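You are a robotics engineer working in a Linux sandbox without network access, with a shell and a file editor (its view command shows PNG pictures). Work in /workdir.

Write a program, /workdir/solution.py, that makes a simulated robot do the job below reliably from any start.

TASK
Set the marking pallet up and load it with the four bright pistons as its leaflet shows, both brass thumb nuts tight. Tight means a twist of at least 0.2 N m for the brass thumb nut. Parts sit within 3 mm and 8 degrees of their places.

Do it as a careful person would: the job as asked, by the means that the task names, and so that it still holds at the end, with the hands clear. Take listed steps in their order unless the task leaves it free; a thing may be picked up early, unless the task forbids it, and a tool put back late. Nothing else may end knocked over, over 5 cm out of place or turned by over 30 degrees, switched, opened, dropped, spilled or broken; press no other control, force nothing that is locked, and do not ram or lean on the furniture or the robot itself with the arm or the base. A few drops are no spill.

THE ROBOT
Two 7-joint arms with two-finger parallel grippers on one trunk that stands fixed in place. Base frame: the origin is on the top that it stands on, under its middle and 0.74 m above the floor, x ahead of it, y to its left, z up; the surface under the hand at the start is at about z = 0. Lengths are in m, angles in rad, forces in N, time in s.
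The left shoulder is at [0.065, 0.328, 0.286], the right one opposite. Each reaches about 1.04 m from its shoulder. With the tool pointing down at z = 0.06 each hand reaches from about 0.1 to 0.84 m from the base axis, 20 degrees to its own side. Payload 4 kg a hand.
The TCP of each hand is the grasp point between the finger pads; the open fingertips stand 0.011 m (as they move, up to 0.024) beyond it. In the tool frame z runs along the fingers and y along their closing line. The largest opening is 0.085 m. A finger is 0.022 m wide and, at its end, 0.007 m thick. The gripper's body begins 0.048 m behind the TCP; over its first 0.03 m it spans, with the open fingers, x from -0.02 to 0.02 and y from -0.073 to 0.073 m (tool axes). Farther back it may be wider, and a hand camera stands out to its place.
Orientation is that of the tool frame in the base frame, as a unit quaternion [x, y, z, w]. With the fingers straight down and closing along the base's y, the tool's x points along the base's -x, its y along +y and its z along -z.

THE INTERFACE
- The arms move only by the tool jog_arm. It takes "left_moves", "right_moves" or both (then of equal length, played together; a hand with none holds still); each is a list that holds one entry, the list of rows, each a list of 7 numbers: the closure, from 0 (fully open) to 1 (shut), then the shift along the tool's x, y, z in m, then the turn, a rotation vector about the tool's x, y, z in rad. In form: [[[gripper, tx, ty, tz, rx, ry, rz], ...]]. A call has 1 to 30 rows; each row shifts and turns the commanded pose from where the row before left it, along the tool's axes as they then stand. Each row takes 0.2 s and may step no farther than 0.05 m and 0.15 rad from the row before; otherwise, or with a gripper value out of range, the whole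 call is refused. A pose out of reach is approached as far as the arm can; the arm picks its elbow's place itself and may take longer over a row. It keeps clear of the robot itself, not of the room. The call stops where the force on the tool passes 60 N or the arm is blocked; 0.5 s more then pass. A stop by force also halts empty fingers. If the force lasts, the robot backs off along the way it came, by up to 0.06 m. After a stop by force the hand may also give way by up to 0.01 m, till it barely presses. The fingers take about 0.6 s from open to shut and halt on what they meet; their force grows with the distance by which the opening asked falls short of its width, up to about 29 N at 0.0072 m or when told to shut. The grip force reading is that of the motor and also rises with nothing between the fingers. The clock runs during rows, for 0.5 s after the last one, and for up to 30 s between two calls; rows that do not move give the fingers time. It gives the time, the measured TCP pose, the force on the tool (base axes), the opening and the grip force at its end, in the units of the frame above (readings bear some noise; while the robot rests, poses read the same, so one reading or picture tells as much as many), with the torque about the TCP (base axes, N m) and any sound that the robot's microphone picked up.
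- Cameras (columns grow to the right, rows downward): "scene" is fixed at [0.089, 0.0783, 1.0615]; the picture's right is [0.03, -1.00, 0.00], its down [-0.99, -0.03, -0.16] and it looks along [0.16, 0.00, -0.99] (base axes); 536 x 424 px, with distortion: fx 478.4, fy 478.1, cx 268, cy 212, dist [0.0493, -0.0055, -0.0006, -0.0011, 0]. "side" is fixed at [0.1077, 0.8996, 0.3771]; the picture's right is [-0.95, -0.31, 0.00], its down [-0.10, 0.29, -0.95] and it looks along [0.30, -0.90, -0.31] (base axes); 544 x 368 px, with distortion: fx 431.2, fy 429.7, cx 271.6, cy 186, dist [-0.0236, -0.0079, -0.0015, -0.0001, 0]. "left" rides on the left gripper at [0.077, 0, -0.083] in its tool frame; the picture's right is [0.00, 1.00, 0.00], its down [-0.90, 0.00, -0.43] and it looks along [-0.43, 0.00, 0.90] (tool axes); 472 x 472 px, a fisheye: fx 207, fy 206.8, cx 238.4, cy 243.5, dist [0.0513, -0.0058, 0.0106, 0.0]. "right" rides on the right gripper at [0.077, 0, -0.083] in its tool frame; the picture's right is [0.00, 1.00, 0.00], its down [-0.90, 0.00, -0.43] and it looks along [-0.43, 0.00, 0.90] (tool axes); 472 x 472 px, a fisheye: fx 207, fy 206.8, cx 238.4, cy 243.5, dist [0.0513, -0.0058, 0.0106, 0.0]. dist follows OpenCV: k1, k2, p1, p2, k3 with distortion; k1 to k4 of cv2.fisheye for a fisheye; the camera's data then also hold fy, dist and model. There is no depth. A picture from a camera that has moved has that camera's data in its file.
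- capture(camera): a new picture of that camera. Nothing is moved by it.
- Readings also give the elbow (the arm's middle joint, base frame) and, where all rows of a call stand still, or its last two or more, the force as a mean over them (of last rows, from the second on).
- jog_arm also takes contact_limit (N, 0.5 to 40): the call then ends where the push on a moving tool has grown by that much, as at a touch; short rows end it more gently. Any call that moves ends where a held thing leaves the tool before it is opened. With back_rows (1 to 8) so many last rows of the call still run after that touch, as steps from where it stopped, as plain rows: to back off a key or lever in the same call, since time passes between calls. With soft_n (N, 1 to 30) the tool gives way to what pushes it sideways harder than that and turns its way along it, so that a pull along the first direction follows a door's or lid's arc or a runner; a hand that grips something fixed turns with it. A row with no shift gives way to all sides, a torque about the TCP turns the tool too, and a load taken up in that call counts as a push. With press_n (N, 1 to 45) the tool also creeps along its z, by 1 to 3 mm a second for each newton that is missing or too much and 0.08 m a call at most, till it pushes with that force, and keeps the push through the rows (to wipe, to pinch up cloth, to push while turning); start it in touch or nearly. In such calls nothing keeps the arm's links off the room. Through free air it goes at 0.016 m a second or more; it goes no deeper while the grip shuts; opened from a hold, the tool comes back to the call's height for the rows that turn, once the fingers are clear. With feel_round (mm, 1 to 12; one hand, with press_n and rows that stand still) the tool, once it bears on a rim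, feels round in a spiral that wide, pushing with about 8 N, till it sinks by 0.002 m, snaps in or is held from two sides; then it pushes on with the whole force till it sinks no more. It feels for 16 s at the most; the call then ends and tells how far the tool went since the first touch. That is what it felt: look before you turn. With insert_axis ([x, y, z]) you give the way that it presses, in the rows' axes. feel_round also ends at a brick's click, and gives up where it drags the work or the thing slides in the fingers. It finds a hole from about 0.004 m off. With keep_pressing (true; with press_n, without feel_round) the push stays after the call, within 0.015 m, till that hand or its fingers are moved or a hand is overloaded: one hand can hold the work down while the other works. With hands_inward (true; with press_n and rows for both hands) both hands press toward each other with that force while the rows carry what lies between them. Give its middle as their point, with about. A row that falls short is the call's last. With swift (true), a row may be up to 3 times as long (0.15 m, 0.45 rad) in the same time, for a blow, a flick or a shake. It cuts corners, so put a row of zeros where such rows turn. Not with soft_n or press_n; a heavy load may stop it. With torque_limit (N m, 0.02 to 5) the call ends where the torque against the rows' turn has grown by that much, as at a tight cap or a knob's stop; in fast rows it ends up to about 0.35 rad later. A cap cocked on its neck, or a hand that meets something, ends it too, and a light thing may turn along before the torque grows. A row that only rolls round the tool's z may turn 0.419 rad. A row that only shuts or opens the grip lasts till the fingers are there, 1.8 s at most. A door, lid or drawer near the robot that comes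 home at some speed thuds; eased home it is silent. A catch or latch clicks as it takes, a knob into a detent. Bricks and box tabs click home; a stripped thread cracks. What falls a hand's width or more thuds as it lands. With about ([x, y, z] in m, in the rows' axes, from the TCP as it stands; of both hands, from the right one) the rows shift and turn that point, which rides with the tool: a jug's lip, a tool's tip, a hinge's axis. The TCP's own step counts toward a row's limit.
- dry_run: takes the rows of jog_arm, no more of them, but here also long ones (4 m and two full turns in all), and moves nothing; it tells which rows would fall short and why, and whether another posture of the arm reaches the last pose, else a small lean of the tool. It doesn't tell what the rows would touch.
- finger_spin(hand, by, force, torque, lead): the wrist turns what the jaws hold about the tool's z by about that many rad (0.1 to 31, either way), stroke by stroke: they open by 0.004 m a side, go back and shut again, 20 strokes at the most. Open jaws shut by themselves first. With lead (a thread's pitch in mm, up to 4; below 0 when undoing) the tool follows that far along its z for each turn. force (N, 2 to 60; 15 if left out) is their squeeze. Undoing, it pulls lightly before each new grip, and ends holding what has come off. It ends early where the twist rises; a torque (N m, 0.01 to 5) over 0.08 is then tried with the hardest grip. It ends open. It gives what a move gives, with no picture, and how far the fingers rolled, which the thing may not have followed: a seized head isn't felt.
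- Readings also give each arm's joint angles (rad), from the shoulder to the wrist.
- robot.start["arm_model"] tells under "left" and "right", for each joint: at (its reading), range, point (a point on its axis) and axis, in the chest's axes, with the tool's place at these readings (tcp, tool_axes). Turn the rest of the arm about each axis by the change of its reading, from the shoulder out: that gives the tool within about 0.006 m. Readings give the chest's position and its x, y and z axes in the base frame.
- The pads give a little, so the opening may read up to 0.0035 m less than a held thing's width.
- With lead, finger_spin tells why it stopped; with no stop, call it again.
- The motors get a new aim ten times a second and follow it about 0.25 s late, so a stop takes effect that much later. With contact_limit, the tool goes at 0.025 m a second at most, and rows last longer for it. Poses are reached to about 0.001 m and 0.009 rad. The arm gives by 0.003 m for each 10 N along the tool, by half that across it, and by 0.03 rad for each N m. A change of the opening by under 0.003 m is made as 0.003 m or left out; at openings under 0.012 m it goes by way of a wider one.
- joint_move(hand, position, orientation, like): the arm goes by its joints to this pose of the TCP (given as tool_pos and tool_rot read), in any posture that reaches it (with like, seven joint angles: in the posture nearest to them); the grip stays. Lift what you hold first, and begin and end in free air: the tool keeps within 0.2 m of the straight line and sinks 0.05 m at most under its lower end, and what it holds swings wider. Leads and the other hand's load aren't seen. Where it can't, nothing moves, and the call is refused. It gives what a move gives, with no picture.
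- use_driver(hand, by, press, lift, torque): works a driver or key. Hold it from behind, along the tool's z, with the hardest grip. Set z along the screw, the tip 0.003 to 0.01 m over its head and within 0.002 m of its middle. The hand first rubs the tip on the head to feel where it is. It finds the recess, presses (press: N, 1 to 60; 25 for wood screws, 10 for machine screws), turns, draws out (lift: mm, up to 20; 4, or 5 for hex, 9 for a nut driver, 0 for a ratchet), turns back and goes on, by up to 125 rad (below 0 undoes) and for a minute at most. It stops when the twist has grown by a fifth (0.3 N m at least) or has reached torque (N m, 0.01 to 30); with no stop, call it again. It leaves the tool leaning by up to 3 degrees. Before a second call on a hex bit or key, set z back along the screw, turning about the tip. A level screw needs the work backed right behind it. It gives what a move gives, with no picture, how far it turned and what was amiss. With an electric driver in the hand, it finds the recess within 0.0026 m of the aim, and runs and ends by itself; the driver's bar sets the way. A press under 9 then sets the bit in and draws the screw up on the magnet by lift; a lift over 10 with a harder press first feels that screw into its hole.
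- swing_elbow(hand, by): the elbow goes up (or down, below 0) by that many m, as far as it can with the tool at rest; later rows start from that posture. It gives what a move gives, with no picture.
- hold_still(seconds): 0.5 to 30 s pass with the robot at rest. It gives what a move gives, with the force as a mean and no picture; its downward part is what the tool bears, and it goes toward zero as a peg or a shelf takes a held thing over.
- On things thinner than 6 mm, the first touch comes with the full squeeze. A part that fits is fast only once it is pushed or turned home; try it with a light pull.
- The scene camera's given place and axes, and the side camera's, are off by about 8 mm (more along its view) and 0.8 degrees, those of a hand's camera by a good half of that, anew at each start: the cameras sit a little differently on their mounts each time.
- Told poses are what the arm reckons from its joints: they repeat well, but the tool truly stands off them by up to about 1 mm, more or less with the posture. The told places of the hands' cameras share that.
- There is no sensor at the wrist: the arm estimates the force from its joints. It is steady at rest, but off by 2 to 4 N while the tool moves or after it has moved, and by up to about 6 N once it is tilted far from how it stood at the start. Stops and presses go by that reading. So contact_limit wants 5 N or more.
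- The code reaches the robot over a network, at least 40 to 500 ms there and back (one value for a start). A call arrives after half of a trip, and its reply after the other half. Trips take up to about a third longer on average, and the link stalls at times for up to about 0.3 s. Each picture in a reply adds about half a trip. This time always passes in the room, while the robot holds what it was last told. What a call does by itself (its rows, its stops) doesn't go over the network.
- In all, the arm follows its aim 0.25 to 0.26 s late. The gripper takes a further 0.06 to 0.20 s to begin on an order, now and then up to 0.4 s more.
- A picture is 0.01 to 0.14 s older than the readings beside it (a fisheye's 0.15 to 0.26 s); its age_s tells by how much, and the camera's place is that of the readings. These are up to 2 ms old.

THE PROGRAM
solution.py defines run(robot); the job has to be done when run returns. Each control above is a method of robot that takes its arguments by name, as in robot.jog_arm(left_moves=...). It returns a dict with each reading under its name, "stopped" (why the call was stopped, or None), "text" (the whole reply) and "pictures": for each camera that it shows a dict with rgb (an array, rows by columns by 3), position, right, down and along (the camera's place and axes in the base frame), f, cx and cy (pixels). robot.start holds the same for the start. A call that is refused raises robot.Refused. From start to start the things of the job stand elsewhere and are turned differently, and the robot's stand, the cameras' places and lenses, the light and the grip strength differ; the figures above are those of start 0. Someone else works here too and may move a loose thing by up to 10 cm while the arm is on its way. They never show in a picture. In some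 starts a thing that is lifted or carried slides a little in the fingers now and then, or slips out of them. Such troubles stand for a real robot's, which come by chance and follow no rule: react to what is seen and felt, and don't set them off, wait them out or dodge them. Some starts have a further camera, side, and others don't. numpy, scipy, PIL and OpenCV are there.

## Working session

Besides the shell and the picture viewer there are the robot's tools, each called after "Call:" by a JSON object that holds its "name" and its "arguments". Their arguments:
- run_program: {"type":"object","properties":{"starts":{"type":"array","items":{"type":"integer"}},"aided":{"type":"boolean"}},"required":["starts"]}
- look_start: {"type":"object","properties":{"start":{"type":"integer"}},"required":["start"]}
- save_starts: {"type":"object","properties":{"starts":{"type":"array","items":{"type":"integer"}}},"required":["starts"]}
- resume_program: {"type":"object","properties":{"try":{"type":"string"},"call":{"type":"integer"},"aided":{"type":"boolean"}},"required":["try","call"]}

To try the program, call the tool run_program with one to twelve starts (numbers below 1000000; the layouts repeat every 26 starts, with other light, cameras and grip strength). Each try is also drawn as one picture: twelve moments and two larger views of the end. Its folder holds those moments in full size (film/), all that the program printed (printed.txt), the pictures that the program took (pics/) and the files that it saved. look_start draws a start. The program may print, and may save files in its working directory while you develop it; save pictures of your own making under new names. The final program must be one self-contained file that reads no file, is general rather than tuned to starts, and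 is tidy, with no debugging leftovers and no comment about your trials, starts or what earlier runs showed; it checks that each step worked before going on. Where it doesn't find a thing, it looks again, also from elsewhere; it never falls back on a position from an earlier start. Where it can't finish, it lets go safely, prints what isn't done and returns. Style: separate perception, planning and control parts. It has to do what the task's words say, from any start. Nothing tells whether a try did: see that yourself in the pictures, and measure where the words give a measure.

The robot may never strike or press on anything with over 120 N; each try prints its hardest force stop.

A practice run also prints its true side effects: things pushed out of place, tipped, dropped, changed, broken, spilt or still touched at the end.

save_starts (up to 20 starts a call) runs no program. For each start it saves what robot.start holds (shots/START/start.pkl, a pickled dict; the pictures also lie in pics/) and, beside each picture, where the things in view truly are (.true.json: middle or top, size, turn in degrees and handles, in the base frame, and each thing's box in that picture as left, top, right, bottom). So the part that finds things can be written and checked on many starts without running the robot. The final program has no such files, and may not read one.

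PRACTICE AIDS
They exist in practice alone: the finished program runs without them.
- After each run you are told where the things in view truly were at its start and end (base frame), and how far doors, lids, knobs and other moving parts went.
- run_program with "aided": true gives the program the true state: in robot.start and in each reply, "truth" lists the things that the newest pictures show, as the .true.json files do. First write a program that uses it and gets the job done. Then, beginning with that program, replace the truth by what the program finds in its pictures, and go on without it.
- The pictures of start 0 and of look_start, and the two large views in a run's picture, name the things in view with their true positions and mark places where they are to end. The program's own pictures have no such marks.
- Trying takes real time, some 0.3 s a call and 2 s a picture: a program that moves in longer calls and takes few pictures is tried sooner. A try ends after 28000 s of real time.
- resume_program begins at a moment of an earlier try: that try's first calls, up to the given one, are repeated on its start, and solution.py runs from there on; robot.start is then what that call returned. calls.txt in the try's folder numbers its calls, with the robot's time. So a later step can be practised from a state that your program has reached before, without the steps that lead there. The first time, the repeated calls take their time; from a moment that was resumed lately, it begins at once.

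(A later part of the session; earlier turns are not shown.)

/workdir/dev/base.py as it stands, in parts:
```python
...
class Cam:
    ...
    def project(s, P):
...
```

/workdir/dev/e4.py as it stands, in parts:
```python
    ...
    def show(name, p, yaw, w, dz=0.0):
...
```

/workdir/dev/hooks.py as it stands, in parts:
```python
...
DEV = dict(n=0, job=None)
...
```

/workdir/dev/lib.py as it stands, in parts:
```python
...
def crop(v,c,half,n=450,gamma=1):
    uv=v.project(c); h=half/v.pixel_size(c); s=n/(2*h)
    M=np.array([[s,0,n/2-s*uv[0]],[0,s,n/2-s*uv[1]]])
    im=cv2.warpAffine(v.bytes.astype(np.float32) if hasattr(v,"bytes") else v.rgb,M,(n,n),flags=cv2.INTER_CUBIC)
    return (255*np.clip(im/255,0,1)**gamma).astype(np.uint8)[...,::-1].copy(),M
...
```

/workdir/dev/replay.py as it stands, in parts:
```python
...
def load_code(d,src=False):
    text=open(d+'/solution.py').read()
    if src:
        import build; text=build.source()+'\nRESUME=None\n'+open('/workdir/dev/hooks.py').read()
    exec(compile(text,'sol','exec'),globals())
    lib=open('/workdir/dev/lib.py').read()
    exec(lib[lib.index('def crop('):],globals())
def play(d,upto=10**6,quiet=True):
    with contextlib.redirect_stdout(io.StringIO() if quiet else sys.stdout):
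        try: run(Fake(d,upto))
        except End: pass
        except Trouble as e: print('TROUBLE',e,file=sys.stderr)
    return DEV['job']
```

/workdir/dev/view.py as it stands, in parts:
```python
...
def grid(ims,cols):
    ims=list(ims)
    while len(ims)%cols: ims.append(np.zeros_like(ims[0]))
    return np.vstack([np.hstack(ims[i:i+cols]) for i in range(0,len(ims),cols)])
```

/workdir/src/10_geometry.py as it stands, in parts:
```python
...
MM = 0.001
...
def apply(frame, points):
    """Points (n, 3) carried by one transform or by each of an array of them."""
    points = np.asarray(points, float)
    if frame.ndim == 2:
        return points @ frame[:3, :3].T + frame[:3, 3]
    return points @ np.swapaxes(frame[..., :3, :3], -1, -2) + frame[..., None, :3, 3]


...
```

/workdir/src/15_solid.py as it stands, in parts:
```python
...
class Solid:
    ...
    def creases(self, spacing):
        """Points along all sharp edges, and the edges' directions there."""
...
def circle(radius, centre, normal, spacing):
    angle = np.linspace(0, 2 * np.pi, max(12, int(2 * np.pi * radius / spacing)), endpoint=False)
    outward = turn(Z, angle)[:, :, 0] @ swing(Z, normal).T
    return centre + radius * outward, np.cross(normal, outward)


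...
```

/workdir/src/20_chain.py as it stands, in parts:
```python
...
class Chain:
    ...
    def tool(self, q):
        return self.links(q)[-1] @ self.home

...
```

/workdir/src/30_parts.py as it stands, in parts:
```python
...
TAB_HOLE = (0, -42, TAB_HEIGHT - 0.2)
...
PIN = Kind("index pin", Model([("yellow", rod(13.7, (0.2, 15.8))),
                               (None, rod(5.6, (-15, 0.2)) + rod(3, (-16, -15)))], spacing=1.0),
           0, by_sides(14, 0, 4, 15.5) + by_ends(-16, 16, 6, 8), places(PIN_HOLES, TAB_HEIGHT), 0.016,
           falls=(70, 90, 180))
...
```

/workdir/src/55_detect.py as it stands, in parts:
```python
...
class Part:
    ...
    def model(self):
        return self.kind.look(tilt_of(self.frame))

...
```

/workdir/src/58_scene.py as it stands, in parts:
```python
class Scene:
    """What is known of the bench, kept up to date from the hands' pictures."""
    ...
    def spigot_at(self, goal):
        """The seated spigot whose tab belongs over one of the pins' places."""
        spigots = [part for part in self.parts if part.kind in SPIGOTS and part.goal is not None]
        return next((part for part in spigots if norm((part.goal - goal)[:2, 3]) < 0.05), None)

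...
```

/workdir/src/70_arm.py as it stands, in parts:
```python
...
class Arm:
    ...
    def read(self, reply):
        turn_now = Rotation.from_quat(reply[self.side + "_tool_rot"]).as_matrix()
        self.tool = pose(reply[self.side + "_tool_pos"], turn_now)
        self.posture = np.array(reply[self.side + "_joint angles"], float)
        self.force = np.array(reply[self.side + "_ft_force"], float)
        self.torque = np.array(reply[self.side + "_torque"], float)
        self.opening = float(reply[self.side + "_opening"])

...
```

View /workdir/tmp/p1.png

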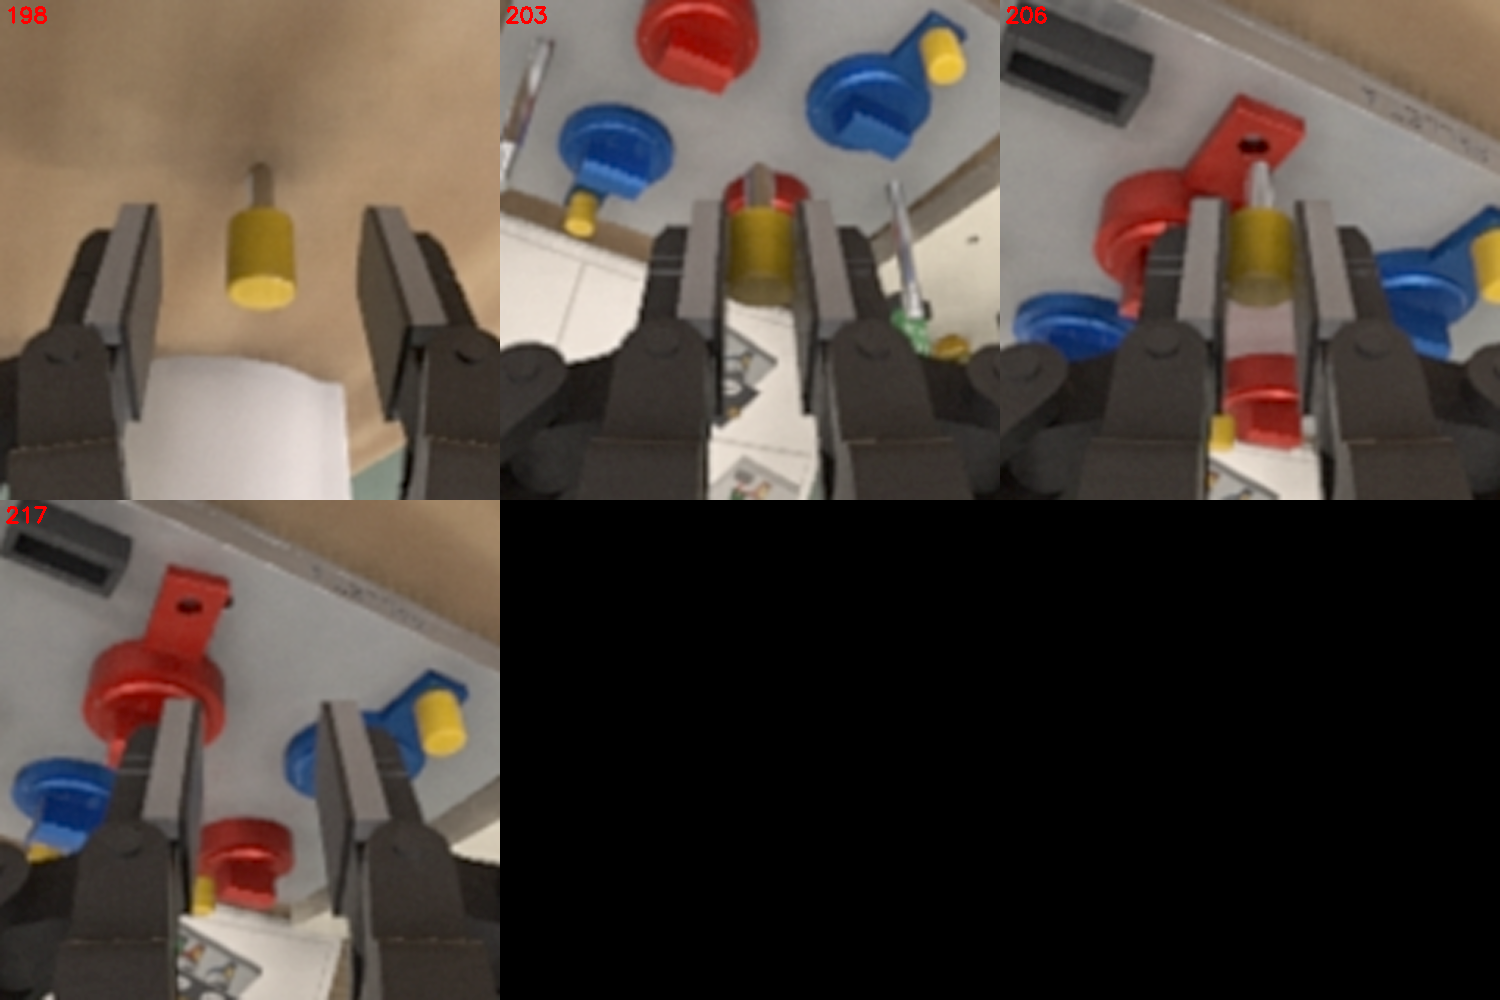

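```bash
cd /workdir && cat dev/hooks.py | head -120; sed -n '/^def crop/,$p' dev/lib.py; cat tmp/o1 tmp/o2
```

```text
# ---------------- dev hooks ----------------
import pickle, time, sys, os, traceback
np.set_printoptions(precision=3, suppress=True, linewidth=220)
def show(F): return '(%.1f %.1f %.1f) yaw %.1f tilt %.1f' % (*(F[:3, 3] * 1000), np.degrees(yaw_of(F)), np.degrees(tilt_of(F)))
def rel(A, B):
    D = inverse(A) @ B
    return 'd %s r %s' % ((D[:3, 3] * 1000).round(1), np.degrees(rotvec(D[:3, :3])).round(1))
DEV = dict(n=0, job=None)
class Recorder:
    def __init__(s, robot):
        s._r, s.Refused, s.start = robot, robot.Refused, robot.start
        s.f = type(robot).__name__ != 'Fake'
        s.dump('start', {}, robot.start)
    def dump(s, name, kw, r):
        if not s.f: return
        if isinstance(r, dict):
            r = dict(r); r['pictures'] = {c: {**p, 'rgb': int(np.asarray(p['rgb']).sum())} for c, p in r.get('pictures', {}).items()}
        with open('log_%02d.pkl' % (DEV['n'] // 150), 'ab') as f: pickle.dump((name, kw, r), f)
    def __getattr__(s, name):
        def call(**kw):
            DEV['n'] += 1
            try: r = getattr(s._r, name)(**kw)
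            except s.Refused as e:
                s.dump(name, kw, str(e)); print('  #%d REFUSED' % DEV['n'], name, e); raise
            s.dump(name, kw, r)
            if name == 'capture': print('  #%d capture' % DEV['n']); return r
            side = kw.get('hand') or ('left' if 'left_moves' in kw else 'right')
            extra = ' | '.join(l.replace('the force on the tool changed by as much as was asked; the commanded pose now lies on the row\'s line, as far along as the tool got', 'TOUCH').replace(' (left hand)', '').replace('the left tool went since the first touch', 'went') for l in r['text'].split('\n') if not l.startswith(('time', 'left_', 'right_', 'chest', 'right joints', 'left joints')))
            opts = {k: v for k, v in kw.items() if k not in ('hand', 'position', 'orientation', 'like', 'left_moves', 'right_moves', 'insert_axis')}
            p = np.array(r[side + '_tool_pos']) * 1000
            aim = [a for a in DEV['job'].scout.rig.arms if a.side == side][0].aim
            err = (p - aim[:3, 3] * 1000).round(1) if name == 'jog_arm' else ''
            print('  #%d %s %s %s %s e%s F%s op %.1f t %.0f %s' % (DEV['n'], side[0], name[:5], opts or '', p.round(1), err, np.array(r[side + '_ft_force']), r[side + '_opening'] * 1000, r['time'], extra))
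            return r
        return call
def trace(cls, name, after=None, before=None):
    f = getattr(cls, name)
    def g(*a, **k):
        if before: before(*a, **k)
        t = time.process_time(); r = f(*a, **k)
        if after: after(r, time.process_time() - t, *a, **k)
        return r
    setattr(cls, name, g)
def ptxt(p): return '%s %s sc %.2f gr %.2f %s' % (p.kind.name, show(p.frame), p.score, p.grain * 1000, 'S' if p.spread is STEADY else 'L') + (' bore %.1f' % p.bore if p.kind in PISTONS else '')
def before_update(sc, view, focus=None, enough=0): DEV['parts'] = list(sc.parts); DEV['old'] = None if focus is None else focus.frame
def after_update(r, t, sc, view, focus=None, enough=0):
    for p in sc.parts:
        if p not in DEV['parts']: print('     + ' + ptxt(p))
    for p in DEV['parts']:
        if p not in sc.parts: print('     - ' + ptxt(p))
    if focus is not None: print('     focus', ptxt(focus), rel(DEV['old'], focus.frame))
    if t > 3: print('     update %.1f s' % t)
trace(Scene, 'update', after_update, before_update)
_held = Scene.find_held
Scene.find_held = lambda sc, *a: _held(*a)
trace(Scene, 'find_held', lambda r, t, sc, v, k, grip, tool, hold: print('     held sup %.2f n %d' % (r.support, r.counts[0]), 'shift', ((apply(r.frame, k.model.middle) - apply(hold, k.model.middle)) * 1000).round(1), 'rot', np.degrees(rotvec(r.frame[:3, :3] @ hold[:3, :3].T)).round(1)))
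trace(Scene, 'fit_pallet', lambda r, t, sc, m, v, F, reaches: reaches and print('     pallet sup %.2f n %d' % (r.support, r.counts[0]), rel(sc.pallet, r.frame)))
trace(Handler, 'felt_twist', lambda r, t, *a: print('== TWIST %.3f' % r))
trace(Scout, 'inspect', None, lambda s: print('== INSPECT'))
trace(Scene, 'find_seated', lambda r, t, sc, v, k, F, *a: print('     seated', ptxt(r), 'vs release', rel(F, r.frame), 'vs goal', min((rel(sc.pallet @ g, k.twin(r.frame, sc.pallet @ g)) for g in k.goals if norm((sc.pallet @ g - r.frame)[:2, 3]) < .02), default='')))
trace(Scene, 'follow_tab', lambda r, t, sc, v, g: print('     tab hole off by', (sc.tab_offset(g) * 1000).round(1)))
trace(Planner, 'spinning', lambda r, t, *a: print('== SPIN', None if r is None else 'lean %.0f cost %.1f' % (180 - np.degrees(tilt_of(r.tool)), r.cost)))
trace(Handler, 'choose', lambda r, t, j, p: print('== PICK', ptxt(p), r[0].side, 'cost %.1f pitch %.0f grip %d' % (r[1].cost, 180 - np.degrees(tilt_of(r[1].hold)), p.kind.grips.index(r[1].grip)), 'goal' if r[1].target.goal is not None else 'STAGE%.0f' % np.degrees(tilt_of(r[1].target.frames[0])), '%.1fs' % t))
trace(Planner, 'placing', lambda r, t, *a: print('== PUT', None if r is None else '%s cost %.1f' % (show(r.tool @ r.hold), r.cost)))
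trace(Scout, 'calibrate', lambda r, t, j, a: print('== mount', show(a.mount), 'pallet', show(j.scene.pallet)))
trace(Scout, 'survey', lambda r, t, j: print('== SURVEY\n' + '\n'.join('     ' + ptxt(p) for p in sorted(j.scene.parts, key=lambda p: p.kind.name))))
def save_state(j, kind):
    j = j.scout
    if not j.rig.robot.f: return
    sc = j.scene
    st = dict(n=DEV['n'], start={k: v for k, v in DEV['start'].items() if k != 'pictures'}, arm=j.arm.side, ground={k: getattr(sc.ground, k).astype(bool) for k in ('bare', 'filled', 'searched', 'vacant')}, clutter=vars(sc.clutter),
              scene={k: getattr(sc, k) for k in ('pallet', 'kit', 'leaflets', 'bench_end', 'changed')},
              arms={a.side: dict(mount=a.mount, rest=a.rest, closure=a.closure, aim=a.aim) for a in j.rig.arms},
              parts=[(STEPS.index(p.kind), p.frame, p.spread is STEADY, p.score, p.grain, [i for i, g in enumerate(p.kind.goals) if g is p.goal], p.bore) for p in sc.parts], upset=[STEPS.index(k) for k in sc.upset])
    pickle.dump(st, open('state_%03d.pkl' % DEV['n'], 'wb')); print('== STATE', DEV['n'], kind.name)
trace(Job, 'advance', None, save_state)
_run, _init = run, Job.__init__
def init(j, robot):
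    _init(j, robot); DEV['job'] = j
Job.__init__ = init
def load_state(j):
    st, sc = DEV['state'], j.scene
    vars(sc).update(st['scene']); vars(sc.ground).update(st['ground']); sc.ground.filled = sc.ground.filled.astype(int); sc.clutter = Solid(**st['clutter'])
    for a in j.rig.arms:
        vars(a).update(st['arms'][a.side])
        if a.side == st['arm']: j.arm = a
    sc.upset |= {STEPS[k] for k in st.get('upset', [])}
    for k, F, steady, score, grain, g, *bore in st['parts']:
        sc.parts.append(Part(STEPS[k], F, STEADY if steady else LEANING, score, 0, grain, STEPS[k].goals[g[0]] if g else None, 0, 0))
def run(robot):
    DEV['start'] = robot.start
    if RESUME:
        sts = [pickle.load(open(f if f[0] == '/' else '/workdir/runs/%s/state_%03d.pkl' % (f.split(':')[0], int(f.split(':')[1])), 'rb')) for f in RESUME.split(',')]
        st = DEV['state'] = min(sts, key=lambda st: sum(norm(a['aim'][:3, 3] - robot.start[s + '_tool_pos']) for s, a in st['arms'].items())); DEV['n'] = st['n']
        robot.start.setdefault('arm_model', st['start']['arm_model']); robot.start.setdefault('pictures', {})
        Scout.survey = load_state
    t = time.time()
    try: _run(Recorder(robot))
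    except Exception: print('CRASH'); traceback.print_exc(file=sys.stdout)
    print('real %.0f s cpu %.0f s calls %d' % (time.time() - t, time.process_time(), DEV['n']))
def crop(v,c,half,n=450,gamma=1):
    uv=v.project(c); h=half/v.pixel_size(c); s=n/(2*h)
    M=np.array([[s,0,n/2-s*uv[0]],[0,s,n/2-s*uv[1]]])
    im=cv2.warpAffine(v.bytes.astype(np.float32) if hasattr(v,"bytes") else v.rgb,M,(n,n),flags=cv2.INTER_CUBIC)
    return (255*np.clip(im/255,0,1)**gamma).astype(np.uint8)[...,::-1].copy(),M
def overlay(v,model,F,blockers,half=None,n=450,gamma=.7,c=None):
    im,M=crop(v,apply(F,model.middle) if c is None else c,half or model.radius*1.15,n,gamma)
    e=find_edges(v,model,F,blockers,1.5)
    for p,h,t in zip(v.project(e.points)@M[:,:2].T+M[:,2],e.hits(),e.weights>.5):
        cv2.circle(im,(int(p[0]*8),int(p[1]*8)),12 if t else 8,((0,255,0) if t else (255,255,0)) if h>.5 else (255,0,255),-1,cv2.LINE_AA,3)
    return im
def grid(ims,cols):
    ims=list(ims)
    while len(ims)%cols: ims.append(np.zeros_like(ims[0]))
    return np.vstack([np.hstack(ims[i:i+cols]) for i in range(0,len(ims),cols)])
def show(F): return '(%.1f %.1f %.1f) yaw %.1f tilt %.1f'%(*(F[:3,3]*1000),np.degrees(yaw_of(F)),np.degrees(tilt_of(F)))
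def dims(make,x0,obs,free=None,rounds=4,spread=(3,3,3,3,3,10),prior=2.0):
    """obs: list of [frame, sights, spread?]; refine the sizes x and all frames"""
    x=np.array(x0,float); free=list(range(len(x))) if free is None else free
    for it in range(rounds):
        m=make(x); rows=[];res=[];W=[]; sp=[np.full(len(free),prior)]
        for k,o in enumerate(obs):
            s=o[2] if len(o)>2 else spread
            o[0]=fit_edges(m,o[0],o[1],s,(2,1.5) if it else (4,3,2,1.5)).frame
            sp.append(np.r_[np.array(s[:3])*MM,np.radians(s[3:])]+1e-7)
            for v,b in o[1]:
                e=find_edges(v,m,o[0],b,2 if it<2 else 1.5)
                if not len(e.points): continue
                J=np.zeros((len(e.points),len(free)+6*len(obs))); J[:,len(free)+6*k:len(free)+6*k+6]=e.jacobian(pose(apply(o[0],m.middle)))
                from scipy.spatial import cKDTree
                eye=apply(inverse(o[0]),v.eye)
                allp=lambda m:np.vstack([m.creases[0],m.solid.flanks(eye,m.spacing)[0]]+[k.points for k in m.marks])
                P0=allp(m); idx=cKDTree(P0).query(apply(inverse(o[0]),e.points))[1]
                for j,i in enumerate(free):
                    for h in (1e-4,-1e-4):
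                        y=x.copy(); y[i]+=h; P1=allp(make(y))
                        if len(P1)==len(P0): J[:,j]=(((P1-P0)[idx]@o[0][:3,:3].T)*e.slopes).sum(1)/h; break
                rows.append(J);res.append(e.offsets);W.append(e.found)
        sp=np.concatenate(sp); J=np.vstack(rows); r=np.concatenate(res); W=np.concatenate(W)
        st=robust_step(J,r,W,sp,0*sp,.8 if it<2 else .5); x[free]+=st[:len(free)]
        for k,o in enumerate(obs):
            A=pose(apply(o[0],m.middle)); o[0]=A@twist(st[len(free)+6*k:len(free)+6*k+6])@inverse(A)@o[0]
    sd=np.sqrt(np.diag(np.linalg.inv((J.T*W/.25)@J+np.diag(sp**-2.))))[:len(free)]
    print('dims',np.round(x,2),'\n  sd',np.round(sd,2),'res',np.median(np.abs(r-J@st)[W>.5]).round(3)); return x
NAMES={'blue spigot':BLUE_SPIGOT,'red spigot':RED_SPIGOT,'index pin':PIN,'wide bright piston':WIDE_PISTON,'narrow bright piston':NARROW_PISTON,'spacer sleeve':SLEEVE,'mask plate':MASK}
def bbox_centre(p):
    h=p.kind.model.hull; return apply(p.frame,(h.min(0)+h.max(0))/2)
def compare(parts,things):
    things=[t for t in things if t['name'] in NAMES]; used=set()
    for p in sorted(parts,key=lambda p:p.kind.name):
        c=bbox_centre(p); m=[(norm(c-t['centre']),i) for i,t in enumerate(things) if NAMES[t['name']] is p.kind]
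        txt=''
        if m:
            d,i=min(m); t=things[i]
            if d<.03:
                used.add(i); dy=wrap(np.degrees(yaw_of(p.frame))-t['yaw'],360/p.kind.symmetry) if p.kind.symmetry else 0
                txt='err %s yaw %.1f tilt %.1f'%(((c-t['centre'])*1000).round(1),dy,np.degrees(tilt_of(p.frame))-t['tilt'])
            else: txt='FALSE'
        print('   %-14s %s sc %.2f gr %.2f %s %s'%(p.kind.name,show(p.frame),p.score,p.grain*1000,'S' if p.spread==STEADY else 'L',txt+(' BORE %.2f'%p.bore if p.kind in PISTONS else '')))
    for i,t in enumerate(things):
        if i not in used: print('   MISSED',t['name'],t['centre'],t['tilt'])
def unpk(x):
    t,d=x
    if t=='V':
        v=View.__new__(View); vars(v).update(d); v.rgb=v.rgb.astype(np.float32); v.layers={}; v.open=None; v.blockers=Solid(); v.valid=(np.hypot(*(np.indices((472,472))-v.centre[::-1,None,None]))<=239).astype(np.float32); return v
    return Solid(**d) if t=='S' else d
def load_obs(f): return [[[unpk(x) for x in r] for r in L] for L in pickle.load(open(f,'rb'))]
0 blu:l4.3/p30(4s) blu:l1.1/p8 red:l0.7/p0 red:l0.9/p8 ind:l1.8/p22(5s) ind:l1.1/p8 ind:l0.8/p0 ind:l0.6/p0 wid:l0.8/p8 wid:l0.4/p8 nar:l0.5/p8 nar:l0.4/p8 key:l0.3/p0 spa:l0.4/p0 spa:l0.3/p0 mas:l1.4/p8 thu:l0.6/p0 thu:l0.6/p0 28s
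13 blu:l1.7/p0 blu:l0.5/p0 red:l0.4/p0 red:l0.7/p0 ind:l0.7/p0 ind:l0.8/p8 ind:l0.5/p0 ind:l1.0/p8 wid:l2.3/p22(10s) wid:l2.3/p22(5s) nar:l3.5/p30(5s) nar:l0.8/p15 key:l0.8/p8 spa:l0.5/p8 spa:l0.4/p8 mas:l0.4/p0 thu:l1.2/p0 thu:l0.8/p0 41s
```

```bash
cd /workdir && cat > tmp/a.py <<'EOF'
exec(open('/workdir/dev/replay.py').read())
d='/workdir/runs/031_start74'; load_code(d)
keep={}
_f=Scene.follow_tab
def ft(sc,v,g):
    _f(sc,v,g); a=DEV['job'].scout.arm
    keep[DEV['n']]=(v,a.tool.copy(),None if a.hold is None else a.hold.copy(),sc.spigot_at(g).frame.copy(),sc.pallet.copy(),g,sc.spigot_at(g).kind,a.kind)
Scene.follow_tab=ft
job=play(d,208); sc=job.scene
ims=[]
for n,(v,T,H,S,P,g,k,held) in keep.items():
    if not held: continue
    F=T@H; tip=apply(F,-.016*Z); hole=apply(S,np.array(TAB_HOLE)*MM)
    im,M=crop(v,tip,.02,700,.7)
    def dots(P,c):
        for p in v.project(P)@M[:,:2].T+M[:,2]: cv2.circle(im,(int(p[0]*8),int(p[1]*8)),8,c,-1,cv2.LINE_AA,3)
    dots(circle(.003,hole,Z,.0004)[0],(0,255,0))
    dots(apply(F,PIN.model.creases[0]),(255,0,255)); dots(apply(S,k.model.creases[0]),(255,255,0))
    print(n,show(F),'tip',tip*1e3,'hole',hole*1e3,'eye',v.eye*1e3); ims.append(im)
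cv2.imwrite('tmp/p.png',grid(ims,2))
EOF
time python3 tmp/a.py; cat tmp/o1 tmp/o2; sed -n '/^def spigot/,/^def piston/p' src/30_parts.py; grep -n "TAB_H" src/30_parts.py
```

```text
145 (467.1 110.0 45.3) yaw -70.0 tilt 0.2 tip [467.108 110.032  29.317] hole [466.558 110.631  24.025] eye [394.279 103.314 159.75 ]
165 (471.0 30.8 48.1) yaw -102.1 tilt 0.1 tip [471.041  30.861  32.067] hole [471.124  30.9    23.928] eye [398.689  24.014 162.434]
186 (301.7 102.0 46.9) yaw -40.7 tilt 0.0 tip [301.671 102.017  30.854] hole [303.093 102.092  24.034] eye [228.777  95.229 159.577]
206 (307.0 22.7 46.0) yaw -70.3 tilt 0.5 tip [307.144  22.68   30.006] hole [306.655  20.998  24.097] eye [215.422 -39.82  125.361]
0 blu:l4.3/p30(4s) blu:l1.1/p8 red:l0.7/p0 red:l0.9/p8 ind:l1.8/p22(5s) ind:l1.1/p8 ind:l0.8/p0 ind:l0.6/p0 wid:l0.8/p8 wid:l0.4/p8 nar:l0.5/p8 nar:l0.4/p8 key:l0.3/p0 spa:l0.4/p0 spa:l0.3/p0 mas:l1.4/p8 thu:l0.6/p0 thu:l0.6/p0 28s
1 blu:l0.8/p0 blu:l0.9/p0 red:l0.8/p8 red:l5.9/p22g1(7s) ind:l3.0/p30 ind:l0.6/p0 ind:l0.9/p8 ind:l2.3/p22 wid:l1.1/p8 wid:l0.4/p8 nar:l0.5/p8 nar:l1.1/p15 key:l0.5/p0 spa:l0.4/p0 spa:l0.3/p0 mas:l0.4/p0 thu:l0.7/p0 thu:l0.6/p0 26s
2 blu:l0.6/p0 blu:l0.9/p8 red:l0.8/p0 red:l1.2/p0 ind:l0.7/p0 ind:l0.6/p0 ind:l0.6/p0 ind:l1.7/p15(10s) wid:l3.6/p30(10s) wid:l0.6/p8 nar:l3.0/p30(9s) nar:l1.9/p22(5s) key:l0.3/p0 spa:l0.4/p0 spa:l0.6/p8 mas:l0.5/p0 thu:l0.8/p0 thu:l1.2/p8(5s) 51s
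13 blu:l1.7/p0 blu:l0.5/p0 red:l0.4/p0 red:l0.7/p0 ind:l0.7/p0 ind:l0.8/p8 ind:l0.5/p0 ind:l1.0/p8 wid:l2.3/p22(10s) wid:l2.3/p22(5s) nar:l3.5/p30(5s) nar:l0.8/p15 key:l0.8/p8 spa:l0.5/p8 spa:l0.4/p8 mas:l0.4/p0 thu:l1.2/p0 thu:l0.8/p0 41s
14 blu:l0.6/p0 blu:l0.5/p0 red:l3.7/p8 red:l2.6/p8 ind:l1.1/p8 ind:l1.3/p0 ind:l0.8/p0 ind:l0.7/p0 wid:l0.9/p15 wid:l0.6/p8 nar:l1.4/p22 nar:l3.2/p30(6s) key:l0.8/p8 spa:l0.5/p8 spa:l0.4/p0 mas:l0.4/p0 thu:l0.9/p0 thu:l0.7/p0 30s
15 blu:l4.9/p30(6s) blu:l0.9/p0 red:l1.3/p8 red:l4.3/p15(7s) ind:l1.1/p8(4s) ind:l0.7/p0 ind:l0.7/p0 ind:l1.4/p15 wid:l0.5/p8 wid:l1.2/p15(4s) nar:l0.7/p0 nar:l1.8/p30 key:l0.3/p0 spa:l0.3/p0 spa:l0.4/p8 mas:l0.4/p0 thu:l0.6/p0 thu:l0.8/p0 41s
def spigot(colour, disc, height, step, blade, width, stub):
    body = (rod(disc, (0, height - 0.2)) + rod(step, (height - 0.2, height + 4.8))
            + block((-blade / 2, blade / 2), (-width / 2, width / 2), (height + 4.8, height + 17.9))
            + block((-8.75, 8.75), (-50.8, -15), (0, TAB_HEIGHT - 0.2)))
    model = Model([(colour, body), (None, rod(stub, (-10, 0)))], [Mark(6.4, TAB_HOLE, None)])
    grips = by_handle(width + 0.3, blade, height + 6.8, height + 17)
    for yaw in (45, 90, 135):
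        grips += by_ends(0, height + 4.8, 16, 6, yaw, step / 2 - 3, (0, 22))
    for yaw in (45, 68, 90, 112, 135):
        grips += by_sides(disc, 0, 0, height, yaw, cost=6.0, pitches=(72, 90, 110, 122, 135, 155, 180))
    return Kind(colour + " spigot", model, 1, grips, places(SEATS[colour], 0), 0.010,
                leans=(13, 24, 35), falls=(TIPPING, 100, 160, 180))


def piston(name, colour, diameter, height):
116:STUD_HEIGHT, TAB_HEIGHT, CROWN_HEIGHT, SLEEVE_HEIGHT, MASK_HEIGHT = 72, 6, 52, 52.5, 3
117:TAB_HOLE = (0, -42, TAB_HEIGHT - 0.2)
151:            + block((-8.75, 8.75), (-50.8, -15), (0, TAB_HEIGHT - 0.2)))
152:    model = Model([(colour, body), (None, rod(stub, (-10, 0)))], [Mark(6.4, TAB_HOLE, None)])
194:           0, by_sides(14, 0, 4, 15.5) + by_ends(-16, 16, 6, 8), places(PIN_HOLES, TAB_HEIGHT), 0.016,
real	1m21.917s
user	0m58.416s
sys	0m0.211s
```

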